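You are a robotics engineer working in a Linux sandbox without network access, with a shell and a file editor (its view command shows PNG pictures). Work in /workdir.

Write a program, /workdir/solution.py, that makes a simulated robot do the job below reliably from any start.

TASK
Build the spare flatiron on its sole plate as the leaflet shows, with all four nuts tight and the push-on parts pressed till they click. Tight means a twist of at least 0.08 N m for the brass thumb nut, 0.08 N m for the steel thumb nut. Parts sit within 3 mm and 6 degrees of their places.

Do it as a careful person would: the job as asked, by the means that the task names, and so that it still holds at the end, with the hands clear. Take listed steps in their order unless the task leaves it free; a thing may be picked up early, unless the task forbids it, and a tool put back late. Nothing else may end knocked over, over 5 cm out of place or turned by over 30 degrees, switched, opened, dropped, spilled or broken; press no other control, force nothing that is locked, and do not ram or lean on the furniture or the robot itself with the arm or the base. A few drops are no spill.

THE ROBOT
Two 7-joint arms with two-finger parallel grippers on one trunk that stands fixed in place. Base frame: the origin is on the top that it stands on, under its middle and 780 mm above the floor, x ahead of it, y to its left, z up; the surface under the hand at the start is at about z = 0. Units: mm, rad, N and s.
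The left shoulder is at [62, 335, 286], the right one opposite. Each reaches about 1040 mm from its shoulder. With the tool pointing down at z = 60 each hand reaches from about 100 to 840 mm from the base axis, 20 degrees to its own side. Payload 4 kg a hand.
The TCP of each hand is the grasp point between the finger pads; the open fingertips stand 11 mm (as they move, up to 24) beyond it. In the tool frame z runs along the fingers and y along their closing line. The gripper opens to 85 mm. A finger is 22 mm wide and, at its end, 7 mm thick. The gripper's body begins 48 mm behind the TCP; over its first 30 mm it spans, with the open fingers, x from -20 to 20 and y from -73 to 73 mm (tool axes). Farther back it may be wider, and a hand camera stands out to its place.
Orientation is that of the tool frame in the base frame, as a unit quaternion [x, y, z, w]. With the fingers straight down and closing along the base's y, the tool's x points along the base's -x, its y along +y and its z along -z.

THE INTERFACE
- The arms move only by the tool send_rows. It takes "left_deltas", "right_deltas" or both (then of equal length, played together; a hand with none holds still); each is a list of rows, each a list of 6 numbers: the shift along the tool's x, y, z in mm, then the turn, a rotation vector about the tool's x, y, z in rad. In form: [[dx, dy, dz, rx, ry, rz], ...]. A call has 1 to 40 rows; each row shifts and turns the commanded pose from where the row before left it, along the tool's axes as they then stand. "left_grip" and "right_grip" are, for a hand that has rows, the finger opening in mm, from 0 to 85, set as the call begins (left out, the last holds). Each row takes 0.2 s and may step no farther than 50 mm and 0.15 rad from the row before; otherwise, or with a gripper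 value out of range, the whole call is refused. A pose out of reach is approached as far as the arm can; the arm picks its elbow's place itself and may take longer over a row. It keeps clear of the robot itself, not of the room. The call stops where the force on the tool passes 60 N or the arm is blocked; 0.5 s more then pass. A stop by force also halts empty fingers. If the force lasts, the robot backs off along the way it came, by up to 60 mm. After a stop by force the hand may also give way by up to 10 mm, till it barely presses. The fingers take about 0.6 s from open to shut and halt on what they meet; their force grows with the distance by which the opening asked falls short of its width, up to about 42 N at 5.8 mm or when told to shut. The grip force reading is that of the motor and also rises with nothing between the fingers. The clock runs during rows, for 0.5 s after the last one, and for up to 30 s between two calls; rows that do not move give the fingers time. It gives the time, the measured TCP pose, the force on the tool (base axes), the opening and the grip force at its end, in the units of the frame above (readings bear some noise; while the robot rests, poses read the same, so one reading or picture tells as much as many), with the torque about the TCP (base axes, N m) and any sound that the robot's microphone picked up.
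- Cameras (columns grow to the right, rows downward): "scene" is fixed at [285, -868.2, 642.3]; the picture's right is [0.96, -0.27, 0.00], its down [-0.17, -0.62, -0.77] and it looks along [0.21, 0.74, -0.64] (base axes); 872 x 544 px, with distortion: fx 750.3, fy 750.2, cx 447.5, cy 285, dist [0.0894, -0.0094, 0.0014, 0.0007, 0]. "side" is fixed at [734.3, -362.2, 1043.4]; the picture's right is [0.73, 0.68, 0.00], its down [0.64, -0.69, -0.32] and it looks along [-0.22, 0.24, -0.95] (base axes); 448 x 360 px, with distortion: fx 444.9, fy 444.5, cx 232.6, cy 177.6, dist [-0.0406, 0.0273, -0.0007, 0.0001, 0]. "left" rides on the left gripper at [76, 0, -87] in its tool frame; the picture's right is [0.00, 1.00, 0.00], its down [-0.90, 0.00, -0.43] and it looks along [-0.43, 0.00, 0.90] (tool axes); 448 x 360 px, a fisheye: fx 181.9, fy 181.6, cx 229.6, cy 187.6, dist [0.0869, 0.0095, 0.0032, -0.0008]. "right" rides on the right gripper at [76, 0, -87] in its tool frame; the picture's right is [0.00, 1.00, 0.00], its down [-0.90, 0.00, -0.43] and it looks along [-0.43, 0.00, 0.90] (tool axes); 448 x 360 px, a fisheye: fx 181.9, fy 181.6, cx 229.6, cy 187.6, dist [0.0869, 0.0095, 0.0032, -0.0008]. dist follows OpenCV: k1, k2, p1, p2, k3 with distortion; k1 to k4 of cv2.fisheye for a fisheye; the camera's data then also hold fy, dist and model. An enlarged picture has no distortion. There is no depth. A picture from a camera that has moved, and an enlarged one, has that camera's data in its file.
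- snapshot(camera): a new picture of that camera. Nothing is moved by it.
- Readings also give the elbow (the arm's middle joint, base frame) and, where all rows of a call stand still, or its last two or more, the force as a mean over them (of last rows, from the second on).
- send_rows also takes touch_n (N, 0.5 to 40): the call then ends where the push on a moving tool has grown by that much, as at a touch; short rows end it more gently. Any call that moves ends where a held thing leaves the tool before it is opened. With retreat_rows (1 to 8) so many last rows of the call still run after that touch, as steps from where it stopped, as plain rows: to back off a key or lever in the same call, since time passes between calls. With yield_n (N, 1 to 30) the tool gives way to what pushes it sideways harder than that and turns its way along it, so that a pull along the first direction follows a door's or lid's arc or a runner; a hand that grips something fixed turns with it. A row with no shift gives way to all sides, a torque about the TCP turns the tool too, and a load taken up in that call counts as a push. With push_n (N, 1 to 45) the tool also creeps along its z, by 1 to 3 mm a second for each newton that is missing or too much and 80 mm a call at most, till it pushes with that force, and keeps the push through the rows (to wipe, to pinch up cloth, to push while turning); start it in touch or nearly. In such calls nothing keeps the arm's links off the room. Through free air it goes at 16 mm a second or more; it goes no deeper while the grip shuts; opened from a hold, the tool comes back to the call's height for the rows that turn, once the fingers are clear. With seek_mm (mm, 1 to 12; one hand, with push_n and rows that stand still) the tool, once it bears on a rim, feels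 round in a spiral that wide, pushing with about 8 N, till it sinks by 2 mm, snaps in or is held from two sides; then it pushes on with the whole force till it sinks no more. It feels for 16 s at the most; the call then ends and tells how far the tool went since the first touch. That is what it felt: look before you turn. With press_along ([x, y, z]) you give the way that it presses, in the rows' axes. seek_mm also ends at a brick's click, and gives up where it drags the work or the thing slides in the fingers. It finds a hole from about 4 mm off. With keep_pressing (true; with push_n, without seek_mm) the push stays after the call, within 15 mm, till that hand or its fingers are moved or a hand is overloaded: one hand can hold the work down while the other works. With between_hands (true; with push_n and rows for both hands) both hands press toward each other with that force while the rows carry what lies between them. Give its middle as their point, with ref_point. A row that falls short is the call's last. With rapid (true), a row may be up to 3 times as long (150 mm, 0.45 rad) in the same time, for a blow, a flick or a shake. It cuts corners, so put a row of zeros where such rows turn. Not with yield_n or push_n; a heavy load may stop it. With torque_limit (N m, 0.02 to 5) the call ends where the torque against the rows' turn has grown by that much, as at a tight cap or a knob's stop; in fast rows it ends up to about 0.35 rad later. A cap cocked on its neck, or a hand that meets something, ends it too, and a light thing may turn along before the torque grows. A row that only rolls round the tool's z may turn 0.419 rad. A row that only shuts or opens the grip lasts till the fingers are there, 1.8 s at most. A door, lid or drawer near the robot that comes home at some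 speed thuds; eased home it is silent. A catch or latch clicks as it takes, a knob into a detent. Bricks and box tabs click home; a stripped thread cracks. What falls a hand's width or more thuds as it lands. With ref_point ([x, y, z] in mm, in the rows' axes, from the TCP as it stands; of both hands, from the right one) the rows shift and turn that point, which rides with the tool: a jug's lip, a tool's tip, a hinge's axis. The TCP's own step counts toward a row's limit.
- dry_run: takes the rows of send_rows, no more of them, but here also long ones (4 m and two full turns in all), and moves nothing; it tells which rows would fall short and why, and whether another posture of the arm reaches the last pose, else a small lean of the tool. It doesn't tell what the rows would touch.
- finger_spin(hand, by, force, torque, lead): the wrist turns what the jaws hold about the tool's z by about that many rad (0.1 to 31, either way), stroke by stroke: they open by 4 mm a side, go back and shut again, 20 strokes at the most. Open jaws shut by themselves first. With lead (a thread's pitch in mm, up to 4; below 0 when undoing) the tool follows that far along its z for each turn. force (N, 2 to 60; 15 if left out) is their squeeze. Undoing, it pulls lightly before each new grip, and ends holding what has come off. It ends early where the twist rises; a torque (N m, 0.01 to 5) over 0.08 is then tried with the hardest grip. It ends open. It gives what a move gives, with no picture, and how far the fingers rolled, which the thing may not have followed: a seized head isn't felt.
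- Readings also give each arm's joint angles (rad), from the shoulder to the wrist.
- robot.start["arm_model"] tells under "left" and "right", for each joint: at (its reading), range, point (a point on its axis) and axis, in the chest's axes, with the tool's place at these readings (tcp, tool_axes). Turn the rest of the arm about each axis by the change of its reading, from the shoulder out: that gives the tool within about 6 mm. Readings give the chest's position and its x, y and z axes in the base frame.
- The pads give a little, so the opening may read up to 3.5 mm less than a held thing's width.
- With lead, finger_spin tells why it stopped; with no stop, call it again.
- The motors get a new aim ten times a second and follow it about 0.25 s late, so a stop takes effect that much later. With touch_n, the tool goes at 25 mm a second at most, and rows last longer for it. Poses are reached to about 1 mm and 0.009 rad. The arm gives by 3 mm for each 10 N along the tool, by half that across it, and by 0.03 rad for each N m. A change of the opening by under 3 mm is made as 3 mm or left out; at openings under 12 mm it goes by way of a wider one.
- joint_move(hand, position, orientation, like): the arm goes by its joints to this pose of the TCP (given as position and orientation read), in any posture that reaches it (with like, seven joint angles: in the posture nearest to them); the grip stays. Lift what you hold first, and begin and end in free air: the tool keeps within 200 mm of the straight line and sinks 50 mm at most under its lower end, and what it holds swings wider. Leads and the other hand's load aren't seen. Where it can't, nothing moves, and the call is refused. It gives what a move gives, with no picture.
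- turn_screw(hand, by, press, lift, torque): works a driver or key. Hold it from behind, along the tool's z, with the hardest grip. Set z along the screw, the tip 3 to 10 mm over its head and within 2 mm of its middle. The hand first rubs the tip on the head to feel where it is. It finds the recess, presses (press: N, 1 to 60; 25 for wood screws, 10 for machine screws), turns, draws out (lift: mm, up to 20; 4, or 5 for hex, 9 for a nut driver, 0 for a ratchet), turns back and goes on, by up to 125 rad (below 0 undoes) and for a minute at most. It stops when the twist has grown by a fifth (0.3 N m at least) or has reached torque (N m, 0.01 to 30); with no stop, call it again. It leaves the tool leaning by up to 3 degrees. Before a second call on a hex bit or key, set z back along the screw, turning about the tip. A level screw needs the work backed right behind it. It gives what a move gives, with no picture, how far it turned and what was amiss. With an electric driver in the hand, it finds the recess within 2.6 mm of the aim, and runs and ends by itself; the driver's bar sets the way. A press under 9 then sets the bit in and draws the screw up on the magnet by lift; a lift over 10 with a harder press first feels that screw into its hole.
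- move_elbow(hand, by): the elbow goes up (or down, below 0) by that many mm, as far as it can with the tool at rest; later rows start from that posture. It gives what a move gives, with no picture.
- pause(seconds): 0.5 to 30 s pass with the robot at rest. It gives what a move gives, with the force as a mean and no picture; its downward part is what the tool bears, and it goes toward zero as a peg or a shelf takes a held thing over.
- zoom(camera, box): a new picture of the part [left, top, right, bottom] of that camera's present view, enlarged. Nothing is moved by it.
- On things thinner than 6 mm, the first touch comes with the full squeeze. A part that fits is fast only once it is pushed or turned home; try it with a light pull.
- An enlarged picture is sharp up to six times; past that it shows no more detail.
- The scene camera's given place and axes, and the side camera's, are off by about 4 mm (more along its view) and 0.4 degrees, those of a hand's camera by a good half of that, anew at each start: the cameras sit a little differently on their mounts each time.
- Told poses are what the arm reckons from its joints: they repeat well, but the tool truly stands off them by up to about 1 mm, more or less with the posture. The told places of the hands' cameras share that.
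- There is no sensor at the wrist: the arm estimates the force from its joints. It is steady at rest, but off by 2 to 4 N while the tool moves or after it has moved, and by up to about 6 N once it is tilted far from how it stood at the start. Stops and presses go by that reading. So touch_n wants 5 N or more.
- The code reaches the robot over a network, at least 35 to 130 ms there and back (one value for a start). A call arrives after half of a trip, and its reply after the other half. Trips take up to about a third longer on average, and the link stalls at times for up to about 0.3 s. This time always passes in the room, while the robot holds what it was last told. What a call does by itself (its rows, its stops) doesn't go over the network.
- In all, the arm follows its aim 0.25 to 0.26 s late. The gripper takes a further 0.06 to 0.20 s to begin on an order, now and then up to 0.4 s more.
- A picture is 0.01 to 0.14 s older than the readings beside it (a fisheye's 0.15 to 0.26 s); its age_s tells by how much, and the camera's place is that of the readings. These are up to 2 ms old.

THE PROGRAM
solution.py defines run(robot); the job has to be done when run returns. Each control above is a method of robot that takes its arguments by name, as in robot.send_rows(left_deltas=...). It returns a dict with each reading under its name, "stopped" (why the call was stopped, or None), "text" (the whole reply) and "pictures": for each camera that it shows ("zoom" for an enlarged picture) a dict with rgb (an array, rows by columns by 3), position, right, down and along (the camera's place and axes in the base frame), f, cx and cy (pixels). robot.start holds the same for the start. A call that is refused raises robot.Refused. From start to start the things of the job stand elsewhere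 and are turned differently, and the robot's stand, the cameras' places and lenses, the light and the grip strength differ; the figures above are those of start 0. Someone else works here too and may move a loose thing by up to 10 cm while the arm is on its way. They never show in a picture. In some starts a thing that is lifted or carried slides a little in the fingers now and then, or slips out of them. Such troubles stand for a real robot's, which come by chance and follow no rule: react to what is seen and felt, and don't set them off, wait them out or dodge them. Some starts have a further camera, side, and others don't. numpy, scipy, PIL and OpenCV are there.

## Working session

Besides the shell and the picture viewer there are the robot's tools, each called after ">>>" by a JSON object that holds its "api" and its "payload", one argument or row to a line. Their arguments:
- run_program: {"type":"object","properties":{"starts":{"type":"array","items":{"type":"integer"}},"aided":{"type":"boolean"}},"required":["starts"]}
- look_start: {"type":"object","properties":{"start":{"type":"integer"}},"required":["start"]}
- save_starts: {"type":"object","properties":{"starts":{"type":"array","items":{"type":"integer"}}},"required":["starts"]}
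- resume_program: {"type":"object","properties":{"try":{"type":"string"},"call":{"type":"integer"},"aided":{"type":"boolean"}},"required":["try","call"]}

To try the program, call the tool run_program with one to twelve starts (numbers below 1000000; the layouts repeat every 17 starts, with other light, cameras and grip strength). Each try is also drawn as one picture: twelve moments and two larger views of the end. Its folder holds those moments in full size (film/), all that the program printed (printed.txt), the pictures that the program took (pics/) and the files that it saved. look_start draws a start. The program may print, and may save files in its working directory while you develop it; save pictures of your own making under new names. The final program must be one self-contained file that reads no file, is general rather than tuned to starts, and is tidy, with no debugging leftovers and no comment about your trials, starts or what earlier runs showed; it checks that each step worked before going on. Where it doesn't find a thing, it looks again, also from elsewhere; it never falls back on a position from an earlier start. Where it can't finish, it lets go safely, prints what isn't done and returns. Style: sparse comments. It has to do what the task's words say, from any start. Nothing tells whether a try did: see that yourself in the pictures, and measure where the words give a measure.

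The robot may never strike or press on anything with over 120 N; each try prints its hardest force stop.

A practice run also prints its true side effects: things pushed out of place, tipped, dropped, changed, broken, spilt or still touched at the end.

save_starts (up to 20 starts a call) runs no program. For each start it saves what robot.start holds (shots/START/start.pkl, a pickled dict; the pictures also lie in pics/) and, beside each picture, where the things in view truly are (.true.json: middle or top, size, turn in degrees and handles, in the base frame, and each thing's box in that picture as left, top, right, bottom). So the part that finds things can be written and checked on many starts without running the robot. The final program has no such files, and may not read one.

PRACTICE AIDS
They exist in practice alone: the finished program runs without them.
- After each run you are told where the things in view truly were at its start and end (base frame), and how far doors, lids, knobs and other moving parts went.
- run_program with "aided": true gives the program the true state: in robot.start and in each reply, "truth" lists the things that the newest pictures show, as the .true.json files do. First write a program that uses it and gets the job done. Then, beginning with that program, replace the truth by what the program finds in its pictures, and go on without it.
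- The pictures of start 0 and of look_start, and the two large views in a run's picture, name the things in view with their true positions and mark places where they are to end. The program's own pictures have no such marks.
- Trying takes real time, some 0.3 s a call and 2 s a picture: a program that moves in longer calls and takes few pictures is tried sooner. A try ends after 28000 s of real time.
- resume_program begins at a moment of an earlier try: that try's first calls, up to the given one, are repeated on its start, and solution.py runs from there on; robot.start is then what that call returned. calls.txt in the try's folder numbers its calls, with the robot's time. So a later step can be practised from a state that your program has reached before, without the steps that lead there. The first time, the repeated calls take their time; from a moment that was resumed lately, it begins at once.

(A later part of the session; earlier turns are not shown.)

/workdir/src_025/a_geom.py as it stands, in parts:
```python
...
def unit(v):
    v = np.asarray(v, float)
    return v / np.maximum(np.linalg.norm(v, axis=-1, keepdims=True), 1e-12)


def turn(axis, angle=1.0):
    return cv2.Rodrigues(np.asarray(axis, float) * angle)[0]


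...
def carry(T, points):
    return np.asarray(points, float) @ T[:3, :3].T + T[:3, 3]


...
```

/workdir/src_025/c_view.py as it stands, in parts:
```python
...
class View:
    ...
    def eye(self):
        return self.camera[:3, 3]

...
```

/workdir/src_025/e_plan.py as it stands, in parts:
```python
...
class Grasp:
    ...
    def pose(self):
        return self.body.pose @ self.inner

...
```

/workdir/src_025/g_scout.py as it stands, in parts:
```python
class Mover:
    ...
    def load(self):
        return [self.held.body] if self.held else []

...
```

View /workdir/pics/s.png

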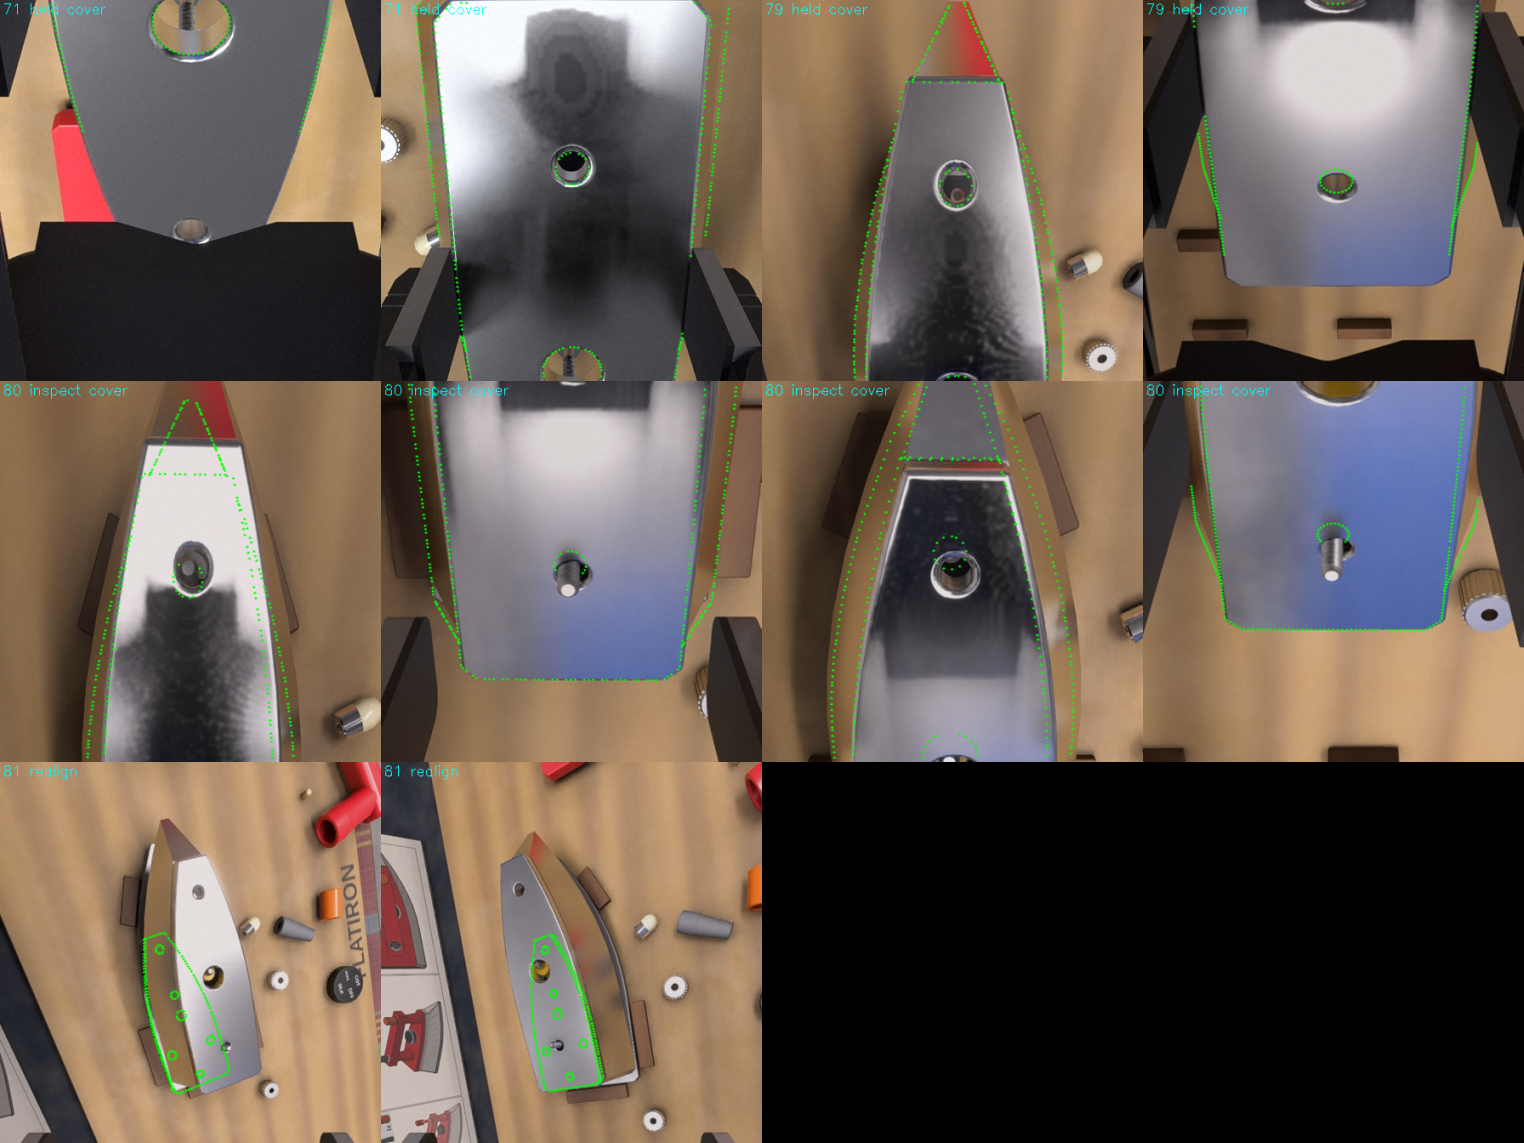

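```bash
cd /workdir && for f in runs/02[345]_*/; do n=$(grep -c joint_move $f/trace.txt); r=$(grep -c REFUSED $f/log.txt); echo -n "$(basename $f):$n/$r "; done; echo; grep -h REFUSED runs/02[345]_*/log.txt | cut -c1-230 | awk '!s[substr($0,index($0,"REFUSED"),75) ($0 ~ /{}/)]++' | head -50; cat src/e_plan.py | sed -n '/^class World/,$p' | sed -n '1,150p'
```

```text
023_start18:63/0 023_start19:69/0 023_start20:72/1 023_start22:54/0 023_start23:52/0 023_start25:66/0 023_start26:54/0 023_start28:60/0 023_start29:52/0 023_start30:60/0 023_start32:80/0 023_start33:55/0 024_start17:64/0 024_start21:56/0 024_start23:51/0 024_start24:114/0 024_start26:66/0 024_start27:51/0 024_start30:52/0 024_start31:63/0 024_start35:2/0 024_start37:2/0 024_start43:56/0 024_start45:115/1 025_start46:52/0 025_start47:53/0 025_start48:59/0 025_start49:67/0 025_start50:63/0 025_start51:61/0 025_start52:69/0 025_start53:61/0 025_start54:81/0 025_start55:51/0 025_start56:57/0 025_start57:117/23 
[317 539s] REFUSED right [ 508.3 -132.3  163.1] [ 0.4   0.81 -0.06  1.16  0.07  1.52  2.14] [ 480.1  -197.77  169.87] [-0.07  0.65 -0.    1.93  2.32 -0.79  0.21] it found no way there; nothing moved
[1633 2748s] REFUSED left [ 183.2 -209.3  253.8] [ 1.12  0.58 -0.06  1.29 -0.34  1.25  0.51] [   8.57 -188.65  261.16] [ 1.98  0.55  0.    1.63  0.66  1.01 -0.78] it found no way there; nothing moved
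[622 1165s] REFUSED right [ 250.4 -343.6  166.1] [ 0.24  0.63  0.65  1.98 -0.26  1.46 -2.86] [607.55 -15.86 165.98] [ 0.17  0.99 -0.    1.45 -1.09  0.9   2.2 ] it found no way there; nothing moved
[622 1165s] REFUSED right [ 250.4 -343.6  166.1] [ 0.24  0.63  0.65  1.98 -0.26  1.46 -2.86] [607.55 -15.86 165.98] {} it found no way there; nothing moved
[627 1170s] REFUSED right [ 250.4 -343.3  225.9] [ 0.28  0.51  0.69  1.92 -0.21  1.62 -2.91] [607.62 -15.86 165.98] [ 0.17  0.99  0.    1.45 -1.09  0.91  2.2 ] it found no way there; nothing moved
[627 1170s] REFUSED right [ 250.4 -343.3  225.9] [ 0.28  0.51  0.69  1.92 -0.21  1.62 -2.91] [607.62 -15.86 165.98] {} it found no way there; nothing moved
[632 1175s] REFUSED right [ 250.7 -343.2  259.7] [ 0.3   0.45  0.7   1.87 -0.18  1.72 -2.94] [607.62 -15.86 165.98] [ 0.17  0.99  0.    1.45 -1.09  0.91  2.2 ] it found no way there; nothing moved
[632 1175s] REFUSED right [ 250.7 -343.2  259.7] [ 0.3   0.45  0.7   1.87 -0.18  1.72 -2.94] [607.62 -15.86 165.98] {} it found no way there; nothing moved
[647 1186s] REFUSED right [ 250.9 -343.2  260.7] [ 0.3   0.45  0.71  1.87 -0.18  1.72 -2.94] [607.62 -15.86 165.98] [ 0.17  0.99  0.    1.45 -1.09  0.91  2.2 ] it found no way there; nothing moved
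[647 1186s] REFUSED right [ 250.9 -343.2  260.7] [ 0.3   0.45  0.71  1.87 -0.18  1.72 -2.94] [607.62 -15.86 165.98] {} it found no way there; nothing moved
[1180 1940s] REFUSED right [ 218.7 -190.7  205. ] [ 0.66  0.34  0.03  1.98 -0.06  1.37 -2.16] [  53.07 -146.93  200.9 ] [ 1.26  0.35 -0.73  2.09  0.27  1.36  2.55] it found no way there; nothing moved
[1361 2281s] REFUSED left [ 182.7 -210.2  227. ] [ 1.15  0.61 -0.01  1.33 -0.37  1.19  0.55] [   7.95 -189.58  204.65] [ 1.98  0.55 -0.    1.62  0.66  1.02 -0.78] it found no way there; nothing moved
class World:
    """The board, all that is known to stand on or round it, and the ways between."""

    def __init__(self, arms, T):
        self.arms, self.board, self.bodies, self.shunned = arms, Body(BOARD, T), [], []
        hx, hy = BOARD_HALF + [5, 10]
        behind = Shape(500).loft([ring(oblong(260, 150, 1, 1) + [0, hy + 175], -9),
                                  ring(oblong(260, 90, 1, 1) + [0, hy + 235], 310)])
        behind.prism(oblong(150, hy + 200, 1, 1) + [hx + 220, 200], -9, 110)
        behind.prism(oblong(200, 150, 1, 1) + [hx - 50, hy + 220], -9, 110)
        self.behind = Body(Kind('surroundings', behind, []), T)
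        post = Kind('arm base', Shape(500).lathe([(58, 0), (58, 340)], n=12), [])
        self.posts = [Body(post, shift(*arm.shoulder[:2], 0)) for arm in arms]

    @property
    def floors(self):
        """The heights of the table, the board and the rests on it."""
        return self.board.pose[2, 3] + np.array([-BOARD_THICKNESS, 0, SOLE_THICKNESS])

    def floor(self, points, margin=1.2):
        local = carry(inv(self.board.pose), points)
        top = self.board.pose[2, 3]
        return np.where((np.abs(local[..., :2]) < BOARD_HALF + margin).all(-1), top, top - BOARD_THICKNESS)

    def clearance(self, poses, balls, skip=(), cap=8.0, bodies=None):
        """For each pose, how far the balls that ride with it stay from everything."""
        points = carry_all(poses, balls[:, :3]) if balls.ndim == 2 else balls[..., :3]
        radii = np.broadcast_to(balls[..., 3], points.shape[:2])
        gaps = np.full(radii.shape, float(cap))
        for body in [self.board, self.behind, *self.posts, *self.bodies] if bodies is None else bodies:
            if body in skip:
                continue
            if body is self.board:
                gaps = np.minimum(gaps, points[..., 2] - radii - body.pose[2, 3] + BOARD_THICKNESS)
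            corners = carry(body.pose, body.shape.corners)
            near = points[..., 2] - radii < corners[:, 2].max() + cap
            for k in (0, 1):
                near &= (points[..., k] + radii > corners[:, k].min() - cap) & (points[..., k] - radii < corners[:, k].max() + cap)
            if near.any():
                gaps[near] = np.minimum(gaps[near], body.shape.distance(carry(inv(body.pose), points[near])) - radii[near])
        return gaps.min(1)

    def postures(self, arm, poses):
        """The best joint angles for each pose, and their merit (below 0: none will do)."""
        q, room, elbow, wrist = arm.solve(poses)
        merit = np.minimum(room, 0.55) + 0.45 - 0.22 * np.abs(np.tile(SWIVELS, 2)) - 0.12 * (q[..., 5] < 0)
        merit -= np.maximum(0, 0.3 - np.abs(q[..., 5]))
        good = room > 0.09
        links = [wrist[good] + t * (elbow - wrist)[good] for t in (0.2, 0.45, 0.7, 1)] + [(elbow[good] + arm.shoulder) / 2]
        balls = np.concatenate([np.stack(links, 1), np.full((good.sum(), 5, 1), 65.0)], -1)
        good[good] = (self.clearance(None, balls, bodies=[self.behind]) > 0) & (balls[..., 2].min(1) > 170)
        merit = np.where(good, np.maximum(merit, 0.01), -1)
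        i, k = np.arange(len(poses)), merit.argmax(1)
        return q[i, k], merit[i, k], elbow[i, k]

    def shunning(self, arm, poses, reach):
        """For each pose, the penalty for being like ones that were tried before."""
        penalty = np.zeros(len(poses))
        for other, T, weight in self.shunned:
            alike = (np.linalg.norm((poses - T)[:, :3, 3], axis=1) < reach) & (np.sum(poses[:, :3, :3] * T[:3, :3], (1, 2)) > 2.75)
            penalty += weight * alike * (other is arm)
        return penalty

    def perch(self, arm, T):
        """T, shifted level toward or from the shoulder as far as it takes to be well within reach."""
        inward = unit((arm.shoulder - T[:3, 3]) * [1, 1, 0])
        poses = np.array([moved(T, d * inward) for d in (0, 40, -40, 80, -80, 120, -120, 170, -170, 220)])
        return poses[np.minimum(self.postures(arm, poses)[1], 0.6).argmax()]

    def detours(self, path, load):
        """The path bowed to one side, if a load then passes less over other parts and along the table's edge."""
        def exposure(bow):
            points = (path + bow * bulge)[:, :3, 3]
            gaps = [b.shape.distance(carry(inv(b.pose), points * [1, 1, 0] + b.middle * Z)) for b in others]
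            gaps.append(carry(inv(self.board.pose), points)[:, 1] + BOARD_HALF[1])
            near = np.clip(1 - np.array(gaps) / (load[0].kind.radius + 25), 0, 1).mean(1)
            return near @ [*(0.3 if b.kind.large else 1 for b in others), 1] + abs(bow) / 2

        across = np.cross(Z, (path[-1] - path[0])[:3, 3])
        if not load or np.linalg.norm(across) < 120:
            return []
        others = [b for b in self.bodies if b not in load and b.kind is not JIG]
        bulge = np.sin(np.linspace(0, np.pi, len(path)))[:, None, None] * (shift(*across) - np.eye(4))
        bow = min(np.linspace(-0.3, 0.3, 7).round(1), key=exposure)
        return [path + bow * bulge] if bow else []

    def route(self, arm, goal, balls, skip, step):
        """Paths from the hand to the goal, as low as is safe, the likelier first."""
        def smooth(path):
            q, room = (v[:, :3] if now[5] > 0 else v[:, 3:] for v in arm.solve(path, SWIVELS[3:6])[:2])
            rolls = np.r_[now[6], q[:, 1, 6]]
            return np.abs(np.diff(rolls)).max() < 1.2 and room.max(1).min() > 0.05

        now = arm.reading('joint angles')
        short, long = (between(arm.aim, goal, long_way, step) for long_way in (0, 1))
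        paths = [long, short] if smooth(long) and not smooth(short) else [short]
        for path in [*filter(smooth, self.detours(paths[0], skip)), *paths]:
            raises, lows = np.r_[0:100:10, 100:260:25], (carry_all(path, balls[:, :3])[..., 2] - balls[:, 3]).min(1)
            tight = np.stack([(lows + h < self.floors[1] + 26) | (self.clearance(shift(0, 0, h) @ path, balls, skip, 15) < 14)
                              for h in raises], 1)
            need = np.where(tight, np.r_[raises[1:], raises[-1]], 0).max(1)
            need = np.maximum(need, np.maximum(np.r_[need[1:], 0], np.r_[0, need[:-1]]))
            over = [lifted(T, h) for T, h in zip(path, arch(need))][::2]
            yield over[:1] * (3 if need[0] else 0) + over[1:] + ([over[-1], over[-1], goal] if need[-1] else [])

    def grasps(self, body, wanted, shallow):
        """Ways to pinch the body. For the way the hand points, wanted(hold, way) gives the way that will be up
        when it is let go (both in the part's axes), or None; shallow weighs against fingertips below the part then."""
        R, found = body.pose[:3, :3], []
        for hold in body.kind.holds:
            if hold.line is None:
                level = unit(np.cross(Z, R[:, 2]) if abs(R[2, 2]) < 0.999 else np.cross(R[:, 2], X))
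                lines = [turn(R[:, 2], a) @ level for a in HEADINGS]
            else:
                lines = [R @ hold.line, -R @ hold.line]
            for line in lines:
                if abs(line[2]) > 0.55:
                    continue
                down = unit(line * line[2] - Z)
                ways = [turn(line, a) @ down for a in PITCHES]
                if abs(line @ R[:, 2]) < 0.01 and body.tilt < 0.7:
                    ways = [-R[:, 2]] + [w for w in ways if angle(w, -R[:, 2]) > 0.05]
                for way in ways:
                    up = wanted(hold, way @ R)
                    if up is not None:
                        found += self.pad_places(body, hold, np.c_[np.cross(line, way), line, way], up, shallow)
        return found

    def pad_places(self, body, hold, R, up, shallow):
        """For a hand turned to R, the best depth at each offset along the pads' width."""
        middle = carry(body.pose, hold.middle)
        x, _, z = ((carry(body.pose, hold.patch) - middle) @ R).T
        s, e = np.meshgrid(np.arange(-12, 12.1, 2), np.arange(-2, 14.1, 0.5), indexing='ij')
        inside = (np.abs(x - s[..., None]) < PAD_HALF - 0.4) & (z < e[..., None] - 0.2)
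        n = np.maximum(inside.sum(-1), 1)
        mx, mz = inside @ x / n, inside @ z / n
        cover = np.sqrt(12 * np.maximum(inside @ (x * x + z * z) / n - mx * mx - mz * mz, 0))
        bite = np.minimum(e - mz, PAD_HALF - np.abs(mx - s))
        ends = [(a, side * (hold.width / 2 + b), 0) for a in (-PAD_HALF, 0, PAD_HALF) for side in (1, -1)
                for b in (0, SLACK / 2, SLACK / 2 + PAD_THICK)]
        ends += [(a, side * (hold.width / 2 + SLACK / 2 + 13.7), -5.8) for a in (-7.7, 7.7) for side in (1, -1)]
        ends = middle + (np.stack([s, 0 * s, e], -1)[..., None, :] + ends) @ R.T
        sink = (body.shape.corners @ up).min() - (carry(inv(body.pose), ends) @ up).min(-1)
        good = (ends[..., 2] - self.floor(ends) > GAP).all(-1) & (cover > 3.5) & (bite > 1.1)
        merit = np.minimum(cover, 16) / 4 + np.minimum(bite, 5) / 1.5 - np.abs(s) / 15 - e / 50
        merit = np.where(good, merit - shallow * np.maximum(sink + GAP, 0), -99)
        return [Grasp(body, hold, pose(R, middle + R @ [s[i, j], 0, e[i, j] - tip(hold.width)]), merit[i, j])
                for i, j in enumerate(merit.argmax(1)) if merit[i, j] > 0]

    def rate(self, arm, poses, grasp, skip=(), lift=0.0):
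```

```bash
cd /workdir && cat dev/sim.py; sed -n '/^class Step/,$p' src/b_parts.py; sed -n '/^def refit/,/^def /p' src/f_find.py; grep -n "def downward" -A4 src/*.py
```

```text
"""sim.py LAYOUT[:seed[:faults]] ...: whole job on a kinematic robot with truth-based perception and a swept collision check"""
exec(open('/workdir/dev/lib.py').read()); exec(open('/workdir/dev/truth.py').read())
import traceback, os, resource
VERBOSE=os.environ.get('V'); S=None; BLANK=np.zeros((448,448,3),np.uint8)
_say=say
def say(*a):
    if a[0]=='plan': S.plans.append(f"{S.step.split()[0][:5]}{'*' if a[1] else ''}:{a[2][0]}{a[4]:.0f}/{np.degrees(angle(a[6],-Z)):.0f}/m{a[10]:.1f}")
    if VERBOSE or a[0] in('TROUBLE','REFUSED','HIT','FAULT') or 'Traceback' in str(a[0]): _say(f'  [{S.n} {S.step} {S.t:.0f}s]',*a)
    if a[0]=='drag':
        _say('drag',*a[1:]); b=min(S.W.bodies[2:],key=lambda b:np.linalg.norm(b.middle-S.B.active.pose[:3,3]+[0,0,30])); b.pose=moved(b.pose,a[2]*[.5,.5,0]); S.settle(b)
def nut_truth(*a): pass
def checkpoint(name,B): S.step=name; S.B=B; S.marks.append((name,S.t))
class Refused(Exception): pass
class Sim:
    Refused=Refused
    def __init__(s,n,seed,faults):
        global S; S=s
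        s.n,s.rng,s.faults,s.t,s.step,s.marks,s.hits,s.calls,s.picks=n,np.random.default_rng(seed),faults,0,'',[],[],Counter(),Counter()
        s.plans=[]; s.start=Fake(n).start; s.now={k:v for k,v in s.start.items() if k!='pictures'}
        rig=Rig(s); s.arms={a.side:a for a in rig.arms}
        global sight_board; sight_board=lambda rig:np.eye(4)
        s.W=W=true_world(rig,shot_truth(n)).world
        s.sole=W.bodies[0]
        KINDS={st.kind.name:st.kind for st in LEAFLET.values()}; f=f'/workdir/dev/seen/{n}.pkl'
        if os.path.exists(f):
            F,L=pickle.load(open(f,'rb')); L=[(KINDS[k],W.board.pose@inv(F)@T,sc) for k,T,sc in L]
            W.bodies=[b for b in W.bodies if b.kind not in(CAP,SLEEVE)]+[Body(k,max([l for l in L if l[0] is k],key=lambda l:l[2])[1]) for k in (CAP,SLEEVE) if any(l[0] is k for l in L)]
            for b in W.bodies[2:]:
                for k,T,sc in L:
                    t=angle(T[:3,2],Z)
                    if k is b.kind and b.tilt>.05 and np.linalg.norm(carry(T,k.middle)-b.middle)<4 and min(abs(t-b.tilt),abs(np.pi-t-b.tilt))<.25: b.pose=pose(T[:3,:3],b.middle-T[:3,:3]@k.middle); break
        for k in (CAP,SLEEVE):
            if not any(b.kind is k for b in W.bodies):
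                b=Body(k,np.eye(4)); W.bodies.append(b); s.scatter(b,carry(W.board.pose,(0,-60,0)),330,min(rests(k),key=lambda R:abs(R[2,2])))
        for b in W.bodies[2:]:
            if b.kind is HANDLE and b.tilt>.5: s.settle(b)
        sight_board=lambda rig:moved(W.board.pose,[*s.rng.normal(0,3,2),0],[0,0,s.rng.normal(0,.01)])
        s.T={k:a.pose for k,a in s.arms.items()}; s.q={k:a.reading('joint angles') for k,a in s.arms.items()}
        s.w={k:85. for k in s.arms}; s.held={k:None for k in s.arms}; s.on={}; s.elbow={k:a.reading('elbow') for k,a in s.arms.items()}
    def settle(s,b): b.pose=resting(b.kind,at_rest(b.kind,b.pose[:3,:3]),np.r_[b.middle[:2],s.W.floor(b.middle)])
    def scatter(s,b,p,span,R):
        for _ in range(500):
            b.pose=pose(turn(Z,s.rng.uniform(0,7))@R,p+[*s.rng.uniform(-span,span,2),0]); s.settle(b)
            loc=carry(inv(s.W.board.pose),b.middle)
            if abs(loc[0])<360 and -150<loc[1]<100 and s.W.clearance(b.pose[None],b.kind.balls,bodies=[o for o in s.W.bodies if o is not b],cap=30)[0]>12: return
        raise RuntimeError('no place')
    def ik(s,side,T,q):
        Q,room,el,_=(v[0] for v in s.arms[side].solve(T[None],rad(np.arange(-80,81,4))))
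        cost=np.abs(Q-q); 
        if abs(q[1])<.35: cost[:,:3]*=.2
        if abs(q[5])<.3: cost[:,[4,6]]*=.2
        c=np.where(room>0,np.square(cost).sum(1)+.02*np.tile(rad(np.arange(-80,81,4)),2)**2,99); k=c.argmin()
        return (Q[k],el[k]) if room[k]>0 and cost[k].max()<1 else None
    def reply(s,stopped=None,**k):
        for side in s.arms:
            s.now.update({f'{side}_position':s.T[side][:3,3].tolist(),f'{side}_orientation':Rotation.from_matrix(s.T[side][:3,:3]).as_quat().tolist(),
              f'{side}_width':s.w[side],f'{side}_joint angles':s.q[side].tolist(),f'{side}_elbow':list(s.elbow[side])})
        return {**s.now,'stopped':stopped,'text':'',**k}
    def dry_run(s,**a):
        s.calls['dry']+=1; s.t+=.15; (key,rows),=a.items(); side=key[:-7]; T,q=s.T[side],s.q[side]
        assert len(rows)<=40
        for r in rows:
            n=int(max(np.linalg.norm(r[:3])/40,np.linalg.norm(r[3:])/.14))+1
            for i in range(1,n+1):
                o=s.ik(side,T@pose(turn(np.array(r[3:])*i/n),np.array(r[:3])*i/n),q)
                if o is None: return {'text':'short'}
                q=o[0]
            T=T@pose(turn(r[3:]),r[:3])
        return {'text':'ok'}
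    def seat(s,b):
        """the leaflet step and true seat that the body is over"""
        for name,st in LEAFLET.items():
            if st.kind is b.kind and (not st.host or st.host in s.on) and s.on.get(name,b) is b:
                F=(s.on[st.host] if st.host else s.sole).pose@st.seat
                if np.linalg.norm((F-b.pose)[:2,3])<2.5 and b.tilt<.06: return name,st,F
    def check(s,side,poses,widths,what):
        h=s.held[side]; poses=np.array(poses); widths=np.round(np.array(widths)/2)*2; others=[b for b in s.W.bodies if not h or b is not h[0]]
        for w in set(widths):
            P=poses[widths==w]; B=gripper_balls(w,w)
            for b in [s.W.board,s.W.behind]+others:
                if b is not s.W.board and b is not s.W.behind and np.linalg.norm(P[:,:3,3]-b.middle,axis=1).min()>b.kind.radius+330: continue
                c=s.W.clearance(P,B,bodies=[b],cap=1); own=np.linalg.norm(P[c.argmin(),:3,3]-b.middle)<b.kind.radius+22 and b.kind is getattr(LEAFLET.get(s.step),'kind',0)
                if c.min()<(-2.5 if own else -.6): s.hit(f'{side} hand w{w:.0f} vs {b.kind.name} {c.min():.1f} at {P[c.argmin(),:3,3].round()} tool {P[c.argmin(),:3,2].round(1)}')
        if h:
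            b=h[0]; P=poses@inv(h[1]); keep=b.pose; pts=thinned(b.shape.skin[:,:3],400); pts=np.c_[pts,0*pts[:,0]]
            free=[]
            for T in P: b.pose=T; free.append(not s.seat(b))
            b.pose=keep; P=P[free]
            for o in [s.W.board,s.W.behind]+others if len(P) else []:
                c=s.W.clearance(P,pts,bodies=[o],cap=1)
                if c.min()<-1.5 and np.linalg.norm((P[c.argmin()]-h[2])[:2,3])>2: s.hit(f'{b.kind.name} vs {o.kind.name} {c.min():.1f} {what}')
    def hit(s,m):
        if not s.hits or s.hits[-1].split()[:5]!=m.split()[:5]: say('HIT',m,[f.name for f in traceback.extract_stack() if '/src/' in f.filename][-5:-2])
        s.hits.append(m)
    def shut(s,side,goal):
        T=s.T[side]
        if s.held[side]:
            if goal>s.w[side]:
                b=s.held[side][0]; s.held[side]=None; s.release(b); s.w[side]=goal
            return
        s.w[side],old=goal,s.w[side]
        if goal>=old: return
        for b in s.W.bodies[2:]:
            p=carry(inv(T)@b.pose,np.vstack([b.shape.skin[:,:3],b.shape.corners])); p=p[(np.abs(p[:,0])<11)&(p[:,2]<tip(min(85,max(goal,12))))&(p[:,2]>-15)&(np.abs(p[:,1])<old/2+1)]
            if len(p) and np.ptp(p[:,1])>goal:
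                w=np.ptp(p[:,1]); p=p[p[:,2]<tip(w)]
                if not len(p): continue
                s.w[side]=w=np.ptp(p[:,1])
                if b.kind.fit=='screw' and b in s.on.values(): s.nut=b; return
                b.pose=moved(b.pose,-T[:3,1]*(p[:,1].max()+p[:,1].min())/2)
                s.held[side]=(b,inv(b.pose)@T,b.pose); s.on={k:v for k,v in s.on.items() if v is not b}; s.picks[s.step]+=1; return
    def release(s,b):
        o=s.seat(b)
        if o and (b.pose-o[2])[2,3]<o[1].rise+1:
            s.on[o[0]]=b; yaw=heading(b.pose[:3,0]); b.pose=pose(turn(Z,yaw),o[2][:3,3]+[0,0,5.3*(b.kind.fit=='screw')])
        else:
            gap=carry(b.pose,b.shape.corners)[:,2].min()-9
            if gap>6: say('HIT',f'{b.kind.name} let go {gap:.0f} over the board'); s.hits.append('drop')
            s.settle(b)
    def send_rows(s,touch_n=None,**a):
        s.calls['rows']+=1
        side='left' if 'left_deltas' in a else 'right'; rows=a[f'{side}_deltas']; T=s.T[side]; stopped=None
        if not 0<len(rows)<=40: raise Refused('rows')
        for r in rows:
            if np.linalg.norm(r[:3])>50 or np.linalg.norm(r[3:])>(.419 if not any(r[:5]) else .15): raise Refused(f'step {r}')
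        w0=s.w[side]; s.nut=None if a.get(f'{side}_grip',0)>w0 else getattr(s,'nut',None)
        if f'{side}_grip' in a: s.shut(side,a[f'{side}_grip'])
        poses,widths,k=[T],[w0],0; s.t+=.65
        for r in rows:
            r=np.array(r); n=int(max(np.linalg.norm(r[:3])/(.5 if touch_n else 4),np.linalg.norm(r[3:])/.05))+1; A=T; s.t+=max(.2,np.linalg.norm(r[:3])/25*bool(touch_n))
            if r.any():
                o=s.ik(side,A@pose(turn(r[3:]),r[:3]),s.q[side])
                if o is None: say('HIT','fell short',[f.name for f in traceback.extract_stack() if '/src/' in f.filename][-5:-2]); s.hits.append('short'); break
                s.q[side],s.elbow[side]=o
            h=s.held[side]
            for i in range(1,n+1):
                T=A@pose(turn(r[3:]*i/n),r[:3]*i/n); poses.append(T); widths.append(w0+(s.w[side]-w0)*np.clip((k+i/n-1)/3,0,1))
                if h: h[0].pose=T@inv(h[1])
                if touch_n and T[2,3]<poses[-2][2,3]:
                    if h:
                        o=s.seat(h[0]); c=carry(h[0].pose,h[0].shape.corners)
                        if o and (h[0].pose-o[2])[2,3]<{'screw':5.3,'push':1,'loose':0}[h[0].kind.fit] or (c[:,2]-s.W.floor(c,0)).min()<0 or s.W.clearance(T[None],gripper_balls(round(s.w[side]),round(s.w[side])),bodies=[s.W.board])[0]<0: stopped='touch'
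                    elif s.w[side]<3 and s.W.clearance(T[None],gripper_balls(0,0),bodies=s.W.bodies)[0]<0: stopped='touch'
                if stopped: break
            if s.nut is not None and r[5]>0:
                F=s.seat(s.nut)[2]; s.nut.pose[2,3]=max(F[2,3],s.nut.pose[2,3]-r[5]/2/np.pi*.8); s.nut.turns=getattr(s.nut,'turns',0)+r[5]/2/np.pi
            k+=1
            if h and not stopped and np.linalg.norm(r[:3])>10 and s.rng.random()<.006*s.faults:
                say('FAULT','drop',h[0].kind.name); s.check(side,poses,widths,''); poses,widths=[T],widths[-1:]; s.held[side]=None; s.w[side]=0; stopped='the held thing left the tool'
                R=rests(h[0].kind); s.scatter(h[0],h[0].middle,60+h[0].kind.radius,R[s.rng.integers(len(R))])
            if stopped: break
        s.T[side]=T; s.check(side,poses,[s.w[side]]*len(poses) if s.held[side] else widths,'')
        if not s.held[side] and len(rows)>6 and s.rng.random()<.02*s.faults and T[2,3]>60:
            bs=[b for b in s.W.bodies[2:] if b.kind is getattr(LEAFLET.get(s.step),'kind',0) and b not in s.on.values()]
            if bs:
                b=min(bs,key=lambda b:np.linalg.norm(b.middle-T[:3,3])); say('FAULT','moved',b.kind.name); s.scatter(b,b.middle,70,at_rest(b.kind,b.pose[:3,:3]))
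        return s.reply(stopped)
    def joint_move(s,hand,position,orientation,like=None):
        s.calls['joint']+=1; T=pose(Rotation.from_quat(orientation).as_matrix(),position); s.t+=4
        Q,room,el,_=(v[0] for v in s.arms[hand].solve(T[None]))
        if room.max()<=0: raise Refused('reach')
        k=np.where(room>0,np.abs(Q-(s.q[hand] if like is None else like)).sum(1),99).argmin()
        s.T[hand],s.q[hand],s.elbow[hand]=T,Q[k],el[k]
        if s.held[hand]: s.held[hand][0].pose=T@inv(s.held[hand][1])
        return s.reply()
    def move_elbow(s,hand,by):
        s.t+=2; Q,room,el,_=(v[0] for v in s.arms[hand].solve(s.T[hand][None]))
        k=np.where((room>0)&(Q[:,5]*s.q[hand][5]>0)&(np.abs(Q-s.q[hand])[:,4:].max(1)<2.5),el[:,2],0).argmax()
        if room[k]>0: s.q[hand],s.elbow[hand]=Q[k],el[k]
        return s.reply()
    def zoom(s,camera,box):
        s.calls['zoom']+=1; s.t+=.15; L=s.start['pictures'][camera]; C=s.T[camera]@MOUNT
        assert box[2]>box[0] and box[3]>box[1]
        u=(np.array([(box[0],box[1]),(box[2],box[1]),(box[0],box[3]),(box[2],box[3]),((box[0]+box[2])/2,(box[1]+box[3])/2)],float)-[L['cx'],L['cy']])/L['f']
        r=np.linalg.norm(u,axis=1,keepdims=True)+1e-9; a=r/(1+.087*r*r); p=u/r*np.tan(np.minimum(a,1.3))
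        f=448/np.ptp(p[:4],axis=0).max(); m=(p[:4].min(0)+p[:4].max(0))/2
        return {'pictures':{'zoom':dict(rgb=BLANK,f=f,cx=224-f*m[0],cy=224-f*m[1],position=C[:3,3],right=C[:3,0],down=C[:3,1],along=C[:3,2])},'text':'','stopped':None}
def truth_near(shape,T,views,reach):
    F=np.eye(4)
    if views and views[0].camera is views[0].__dict__.get('mount_of',MOUNT): F=inv(S.T[views[0].side])
    mid=np.mean(shape.bounds,0); out=[]
    for b in [S.W.board]+S.W.bodies:
        if b.shape is shape:
            P=F@b.pose
            if b.kind is SPACER and P[:3,2]@T[:3,2]<0: b.pose=flipped(SPACER,b.pose); P=F@b.pose
            if b.kind.turns==0: R=swing(T[:3,2],P[:3,2])@T[:3,:3]; P=pose(R,P[:3,3])
            if b.kind.turns==2 and P[:3,0]@T[:3,0]<0: P=P@pose(turn(Z,np.pi))
            d=np.linalg.norm(carry(P,thinned(shape.corners,20))-carry(T,thinned(shape.corners,20)),axis=1).mean()
            scr=[(o.shape,F@o.pose,0) for o in S.W.bodies if o is not b] if b is not S.W.board else []
            if d<reach and sum(len(visible_edges(shape,P,v,scr)[0]) for v in views)>10: out.append((d,P))
    return min(out,key=lambda o:o[0])[1] if out else None
def noisy(T,k=1): return moved(T,S.rng.normal(0,.2*k,3))
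def fit(shape,T,views,reaches,spread,axes=None,screens=(),pivot=None,start=None):
    P=truth_near(shape,T,views,1.5*reaches[0]); return T if P is None else noisy(P)
def support(shape,T,views,screens=(),reach=.5): return .8 if truth_near(shape,T,views,1.5) is not None else .1
def refined(body,views,screens,floors,reach): return fit(body.shape,body.pose,views,(reach,),0)
def judged(kind,T,views,screens):
    b=Body(kind,T); b.score=b.evidence=.75 if truth_near(kind.shape,T,views,1.5) is not None else .2; return b
def balance(*a): return np.ones(3)
def slid(body,views): return body.pose
def upside_down(body,views): return False if any(abs(unit(v.eye-body.middle)@body.pose[:3,2])>.45 for v in views) else None
def search(views,world,kinds,region,hints=(),focus=(),bar=LIKELY):
    found=[]
    for b in S.W.bodies[2:]:
        p=carry(inv(world.board.pose),b.middle)[:2]
        if b.kind in kinds and not(focus and b.kind.large) and (p>region[0]).all() and (p<region[1]).all() and len(showing(views,b.middle,0))>1 and not any(h and h[0] is b for h in S.held.values()):
            n=Body(b.kind,noisy(b.pose,1 if focus else 3)); n.score=n.evidence=.75
            if all(overlap(n,o)<=.1 for o in world.bodies): found.append(n)
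    return found,[]
Arm.calibrate=lambda s:True
def _press(arm,forces):
    S.t+=1.3*len(forces)
    if S.rng.random()<(.5 if len(forces)<4 else .9): arm.rig.clicks+=1
Arm.press=_press
for a in sys.argv[1:] if sys.argv[0].endswith("sim.py") else []:
    n,seed,faults=(list(map(int,a.split(':')))+[0,0])[:3]; t0=time.process_time()
    robot=Sim(n,seed,faults); run(robot)
    print(a,f'on {len(S.on)} sim {S.t:.0f}s cpu {time.process_time()-t0:.0f}s mem {resource.getrusage(0).ru_maxrss//1024}',dict(S.calls),'hits',len(S.hits),'picks',{k:v for k,v in S.picks.items() if v>1},'turns',[round(float(getattr(b,'turns',0)),1) for b in S.on.values() if b.kind.fit=='screw'],flush=True)
    if os.environ.get('P'): print('    ',*[p for p in S.plans if '*' not in p or '/0/' not in p or float(p.split('/m')[1])<3.5])
class Step:
    """A part, the earlier step whose part takes it (None: the sole), and its seat and pin tops in that one's frame."""

    def __init__(self, kind, host, seat, pins):
        self.kind, self.host, self.seat, self.pins = kind, host, shift(*seat), np.array(pins, float)
        self.rise = self.pins[:, 2].max() - seat[2]


LONG_STUDS = [(56, 0, 59.6), (-56, 0, 59.6)]
LEAFLET = {
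    'element': Step(ELEMENT, None, (0, 0, 0), LONG_STUDS),
    'plate': Step(PLATE, None, (0, 0, 4), LONG_STUDS),
    'left brass nut': Step(BRASS, None, (-30, 19, 11), [(-30, 19, 21.5)]),
    'right brass nut': Step(BRASS, None, (-30, -19, 11), [(-30, -19, 21.5)]),
    'spacer': Step(SPACER, None, (0, 0, 11), [(0, 0, 25)]),
    'thermostat': Step(THERMOSTAT, None, (0, 0, 19), [(0, 0, 25), (18, 0, 26)]),
    'spindle': Step(SPINDLE, 'thermostat', (0, 0, 11), [(0, 0, 18)]),
    'block': Step(BLOCK, None, (-78.5, 0, 0), [(-78.5, 13, 10), (-78.5, -13, 10)]),
    'fuse': Step(FUSE, 'block', (0, 0, 12.4), [(0, 0, 19)]),
    'cover': Step(COVER, None, (0, 0, 0), LONG_STUDS),
    'deck': Step(DECK, None, (0, 0, 40), LONG_STUDS),
    'front steel nut': Step(STEEL, None, (56, 0, 49), [(56, 0, 59.6)]),
    'rear steel nut': Step(STEEL, None, (-56, 0, 49), [(-56, 0, 59.6)]),
    'knob': Step(KNOB, 'spindle', (0, 0, 23), [(0, 0, 30)]),
    'handle': Step(HANDLE, 'deck', (0, 0, 9), [(56, 0, 21), (-56, 0, 21)]),
    'bulb': Step(BULB, 'handle', (54, 0, 67.5), [(54, 0, 74)]),
    'sleeve': Step(SLEEVE, 'handle', (-58, 0, 64.8), [(-58, 0, 75.8)]),
    'cap': Step(CAP, 'bulb', (0, 0, -2.5), [(0, 0, 17.3)]),
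}


class Body:
    """A thing in the room. score and evidence tell how well pictures bore it out, sure that it needs no closer look."""

    def __init__(self, kind, T):
        self.kind, self.shape, self.pose = kind, kind.shape, T
        self.score, self.evidence, self.sure, self.handled = 0.0, 0.0, False, False

    @property
    def middle(self):
        return carry(self.pose, self.kind.middle)

    @property
    def tilt(self):
        return angle(self.pose[:3, 2], Z)
def refit(body, views, screens, pivot, spin):
    """How well an upright part fits the pictures, and its pose; if it is not where it was, it is sought round there."""
    lean, fits = 1e-4 + body.kind.droop / 2, []
    for k, offset in enumerate(ring([(0, 0), (0, 0), *circle(3.5, 8), *circle(7, 12)], 0)):
        reaches = (8, 6, 4, 3) * (k == 1) + (2.5, 2, 1.5, 1, 0.7, 0.5, 0.4)
        for droop in {0, body.kind.droop}:
            T = moved(body.pose @ pose(turn(Y, droop)), offset)
            T = fit(body.shape, T, views, reaches, [1.5, 1.5, 0.7, lean, lean, spin], screens=screens, pivot=pivot)
            fits.append((support(body.shape, T, views, screens) - 0.1 * (k > 0), T))
        if k and max(score for score, _ in fits) > 0.55:
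            break
    return max(fits, key=lambda f: f[0])


def turned_over(kind, place, views, heights):
src/a_geom.py:65:def downward(yaw):
src/a_geom.py-66-    c, s = np.cos(yaw), np.sin(yaw)
src/a_geom.py-67-    return np.array([[c, s, 0], [s, -c, 0], [0, 0, -1.0]])
src/a_geom.py-68-
src/a_geom.py-69-
```

```bash
cd /workdir && export OMP_NUM_THREADS=1 OPENBLAS_NUM_THREADS=1 && sed -n '/    def rate/,$p' src/e_plan.py; cat dev/lib.py; cat > dev/t_joint.py <<'E'
exec(open('/workdir/dev/lib.py').read())
st=pickle.load(open('/workdir/shots/6/start.pkl','rb'))
def fk(side,q):
    m=st['arm_model'][side]; T=np.eye(4)
    for at,p,a,x in zip(m['at'],m['point'],m['axis'],q):
        R=turn(np.array(a)*(x-at)); T=T@pose(R,p-R@np.array(p))
    return carry(T,m['tcp'])+st['chest position']
for side,a,b in [('right',[0.24,0.63,0.65,1.98,-0.26,1.46,-2.86],[0.17,0.99,0,1.45,-1.09,0.9,2.2]),('right',[0.3,0.45,0.71,1.87,-0.18,1.72,-2.94],[0.17,0.99,0,1.45,-1.09,0.9,2.2]),
  ('right',[0.4,0.81,-0.06,1.16,0.07,1.52,2.14],[-0.07,0.65,0,1.93,2.32,-0.79,0.21]),('left',[1.12,0.58,-0.06,1.29,-0.34,1.25,0.51],[1.98,0.55,0,1.63,0.66,1.01,-0.78]),
  ('right',[0.66,0.34,0.03,1.98,-0.06,1.37,-2.16],[1.26,0.35,-0.73,2.09,0.27,1.36,2.55])]:
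    P=np.array([fk(side,np.array(a)+t*(np.array(b)-a)) for t in np.linspace(0,1,21)])
    u=unit(P[-1]-P[0]); d=P-P[0]; print(P[0],P[-1],'off',np.linalg.norm(d-np.outer(d@u,u),axis=1).max(),'sink',min(P[0,2],P[-1,2])-P[:,2].min())
E
python3 dev/t_joint.py; grep -n joint_move runs/025_start57/trace.txt | awk -F: '$1>665 && $1<680' | cut -c1-400
```

```text
    def rate(self, arm, poses, grasp, skip=(), lift=0.0):
        """The merit of standing at each pose with the fingers parted (-99: not possible)."""
        merit = self.postures(arm, poses)[1]
        good = merit > 0
        above = np.array([lifted(T, lift) if lift else backed(T, 45) for T in poses[good]]).reshape(-1, 4, 4)
        merit[good] = np.minimum(merit[good], self.postures(arm, above)[1])
        good = merit > 0
        poses, width, free = poses[good], grasp.hold.width, np.zeros(len(poses))
        balls = gripper_balls(grasp.opening, width)
        gaps = [self.clearance(poses, gripper_balls(width, width), [self.board, grasp.body], 5),
                self.clearance(poses, balls[balls[:, 3] > 5], bodies=[self.board]) - 2]
        for back in (0, 4, 10, 20, 35):
            gaps.append(self.clearance(backed(poses, back), balls, [self.board, *skip], 5))
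            gaps.append(np.where(self.clearance(backed(poses, back), balls, bodies=[self.board]) > 0.5, 5, 0))
        free[good] = np.min(gaps, 0)
        return np.where(good & (free > 0.6), 4 * merit + 2 * np.sqrt(np.maximum(free, 0)), -99)

    def best_goal(self, arm, grasp, goals, lift):
        """The merit of the best pose among goals(grasp), and that pose."""
        places, bonus = goals(grasp)
        merits = self.rate(arm, places @ grasp.inner, grasp, [grasp.body], lift) + bonus
        return merits.max(), places[merits.argmax()]

    def choose(self, grasps, goals, active, lift):
        """The best of the grasps, with an arm and a goal; goals(grasp) gives poses of the part and their bonus."""
        options = []
        for arm in self.arms:
            for hold in dict.fromkeys(g.hold for g in grasps):
                same = [g for g in grasps if g.hold is hold]
                poses = np.array([g.pose for g in same])
                for g, T, merit in zip(same, poses, self.rate(arm, poses, same[0]) - self.shunning(arm, poses, 25)):
                    if merit > -50:
                        ease = (arm is active) * (1.2 - 0.35 * apart(arm.aim, T)[1]) - 1.2 * angle(T[:3, 2], -Z)
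                        ease += 2.5 * (arm is self.arms[0])
                        options.append((g.merit + merit + ease, arm, g))
        best, seen = (-50, None), {}
        for merit, arm, g in sorted(options, key=lambda o: -o[0]):
            if merit + 8.5 < best[0] or len(seen) > 200:
                break
            key = arm.side, ((g.spin @ g.inner).round(2) + 0.0).tobytes()
            if key not in seen:
                worth, goal = self.best_goal(arm, g, goals, lift)
                seen[key] = worth, goal @ inv(g.spin)
            if merit + seen[key][0] > best[0]:
                best = merit + seen[key][0], (g, arm, seen[key][1] @ g.spin)
        if best[1] is None:
            return None
        g, g.arm, g.goal = best[1]
        return g
import sys,pickle,glob,time,json
import numpy as np
def say(*a): print(*[np.round(x,2) if isinstance(x,(np.ndarray,float,np.floating)) else x for x in a])
def trace(*a): pass
DEV={}
def show(*a,**k): pass
for f in sorted(glob.glob('/workdir/src/[a-z]_*.py')): exec(compile(open(f).read(),f,'exec'))
sys.path.insert(0,'/workdir/dev')
from sheet import sheet
np.set_printoptions(suppress=True,linewidth=200,precision=2)
class Fake:
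    Refused=KeyError
    def __init__(s,n): s.start=pickle.load(open(f'/workdir/shots/{n}/start.pkl','rb'))
def report(*a): pass
[ 249.28 -345.72  165.91] [608.12 -16.49  57.29] off 54.542682031841174 sink 9.17795955477672
[ 250.27 -343.86  259.73] [608.12 -16.49  57.29] off 42.28407901068658 sink 0.0
[ 508.1  -134.76  163.56] [ 481.51 -197.42   90.38] off 315.00043560878134 sink 0.0
[ 178.8  -208.2   255.85] [   9.45 -186.66  200.44] off 38.43276140665881 sink 8.135179920822111
[ 218.15 -190.83  204.31] [  52.28 -154.7   203.69] off 11.625552942262873 sink 1.1937768712870707
673:673 1214.1 real 2816 cpu 249 joint_move {'hand': 'right', 'position': [607.6169193953409, -15.864202089269828, 165.97632422849478], 'orientation': [0.6531622511739861, 0.6531622511748666, 0.27088572062929894, -0.27088572062893373]} -> None [607.7, -15.6, 166.2] [0.0, 1.4, 0.8] 11.9 [0.115, 0.819, -0.099, 1.4, 2.26, -0.979, -1.215] [364.9, -300.0, 573.9] {}
```

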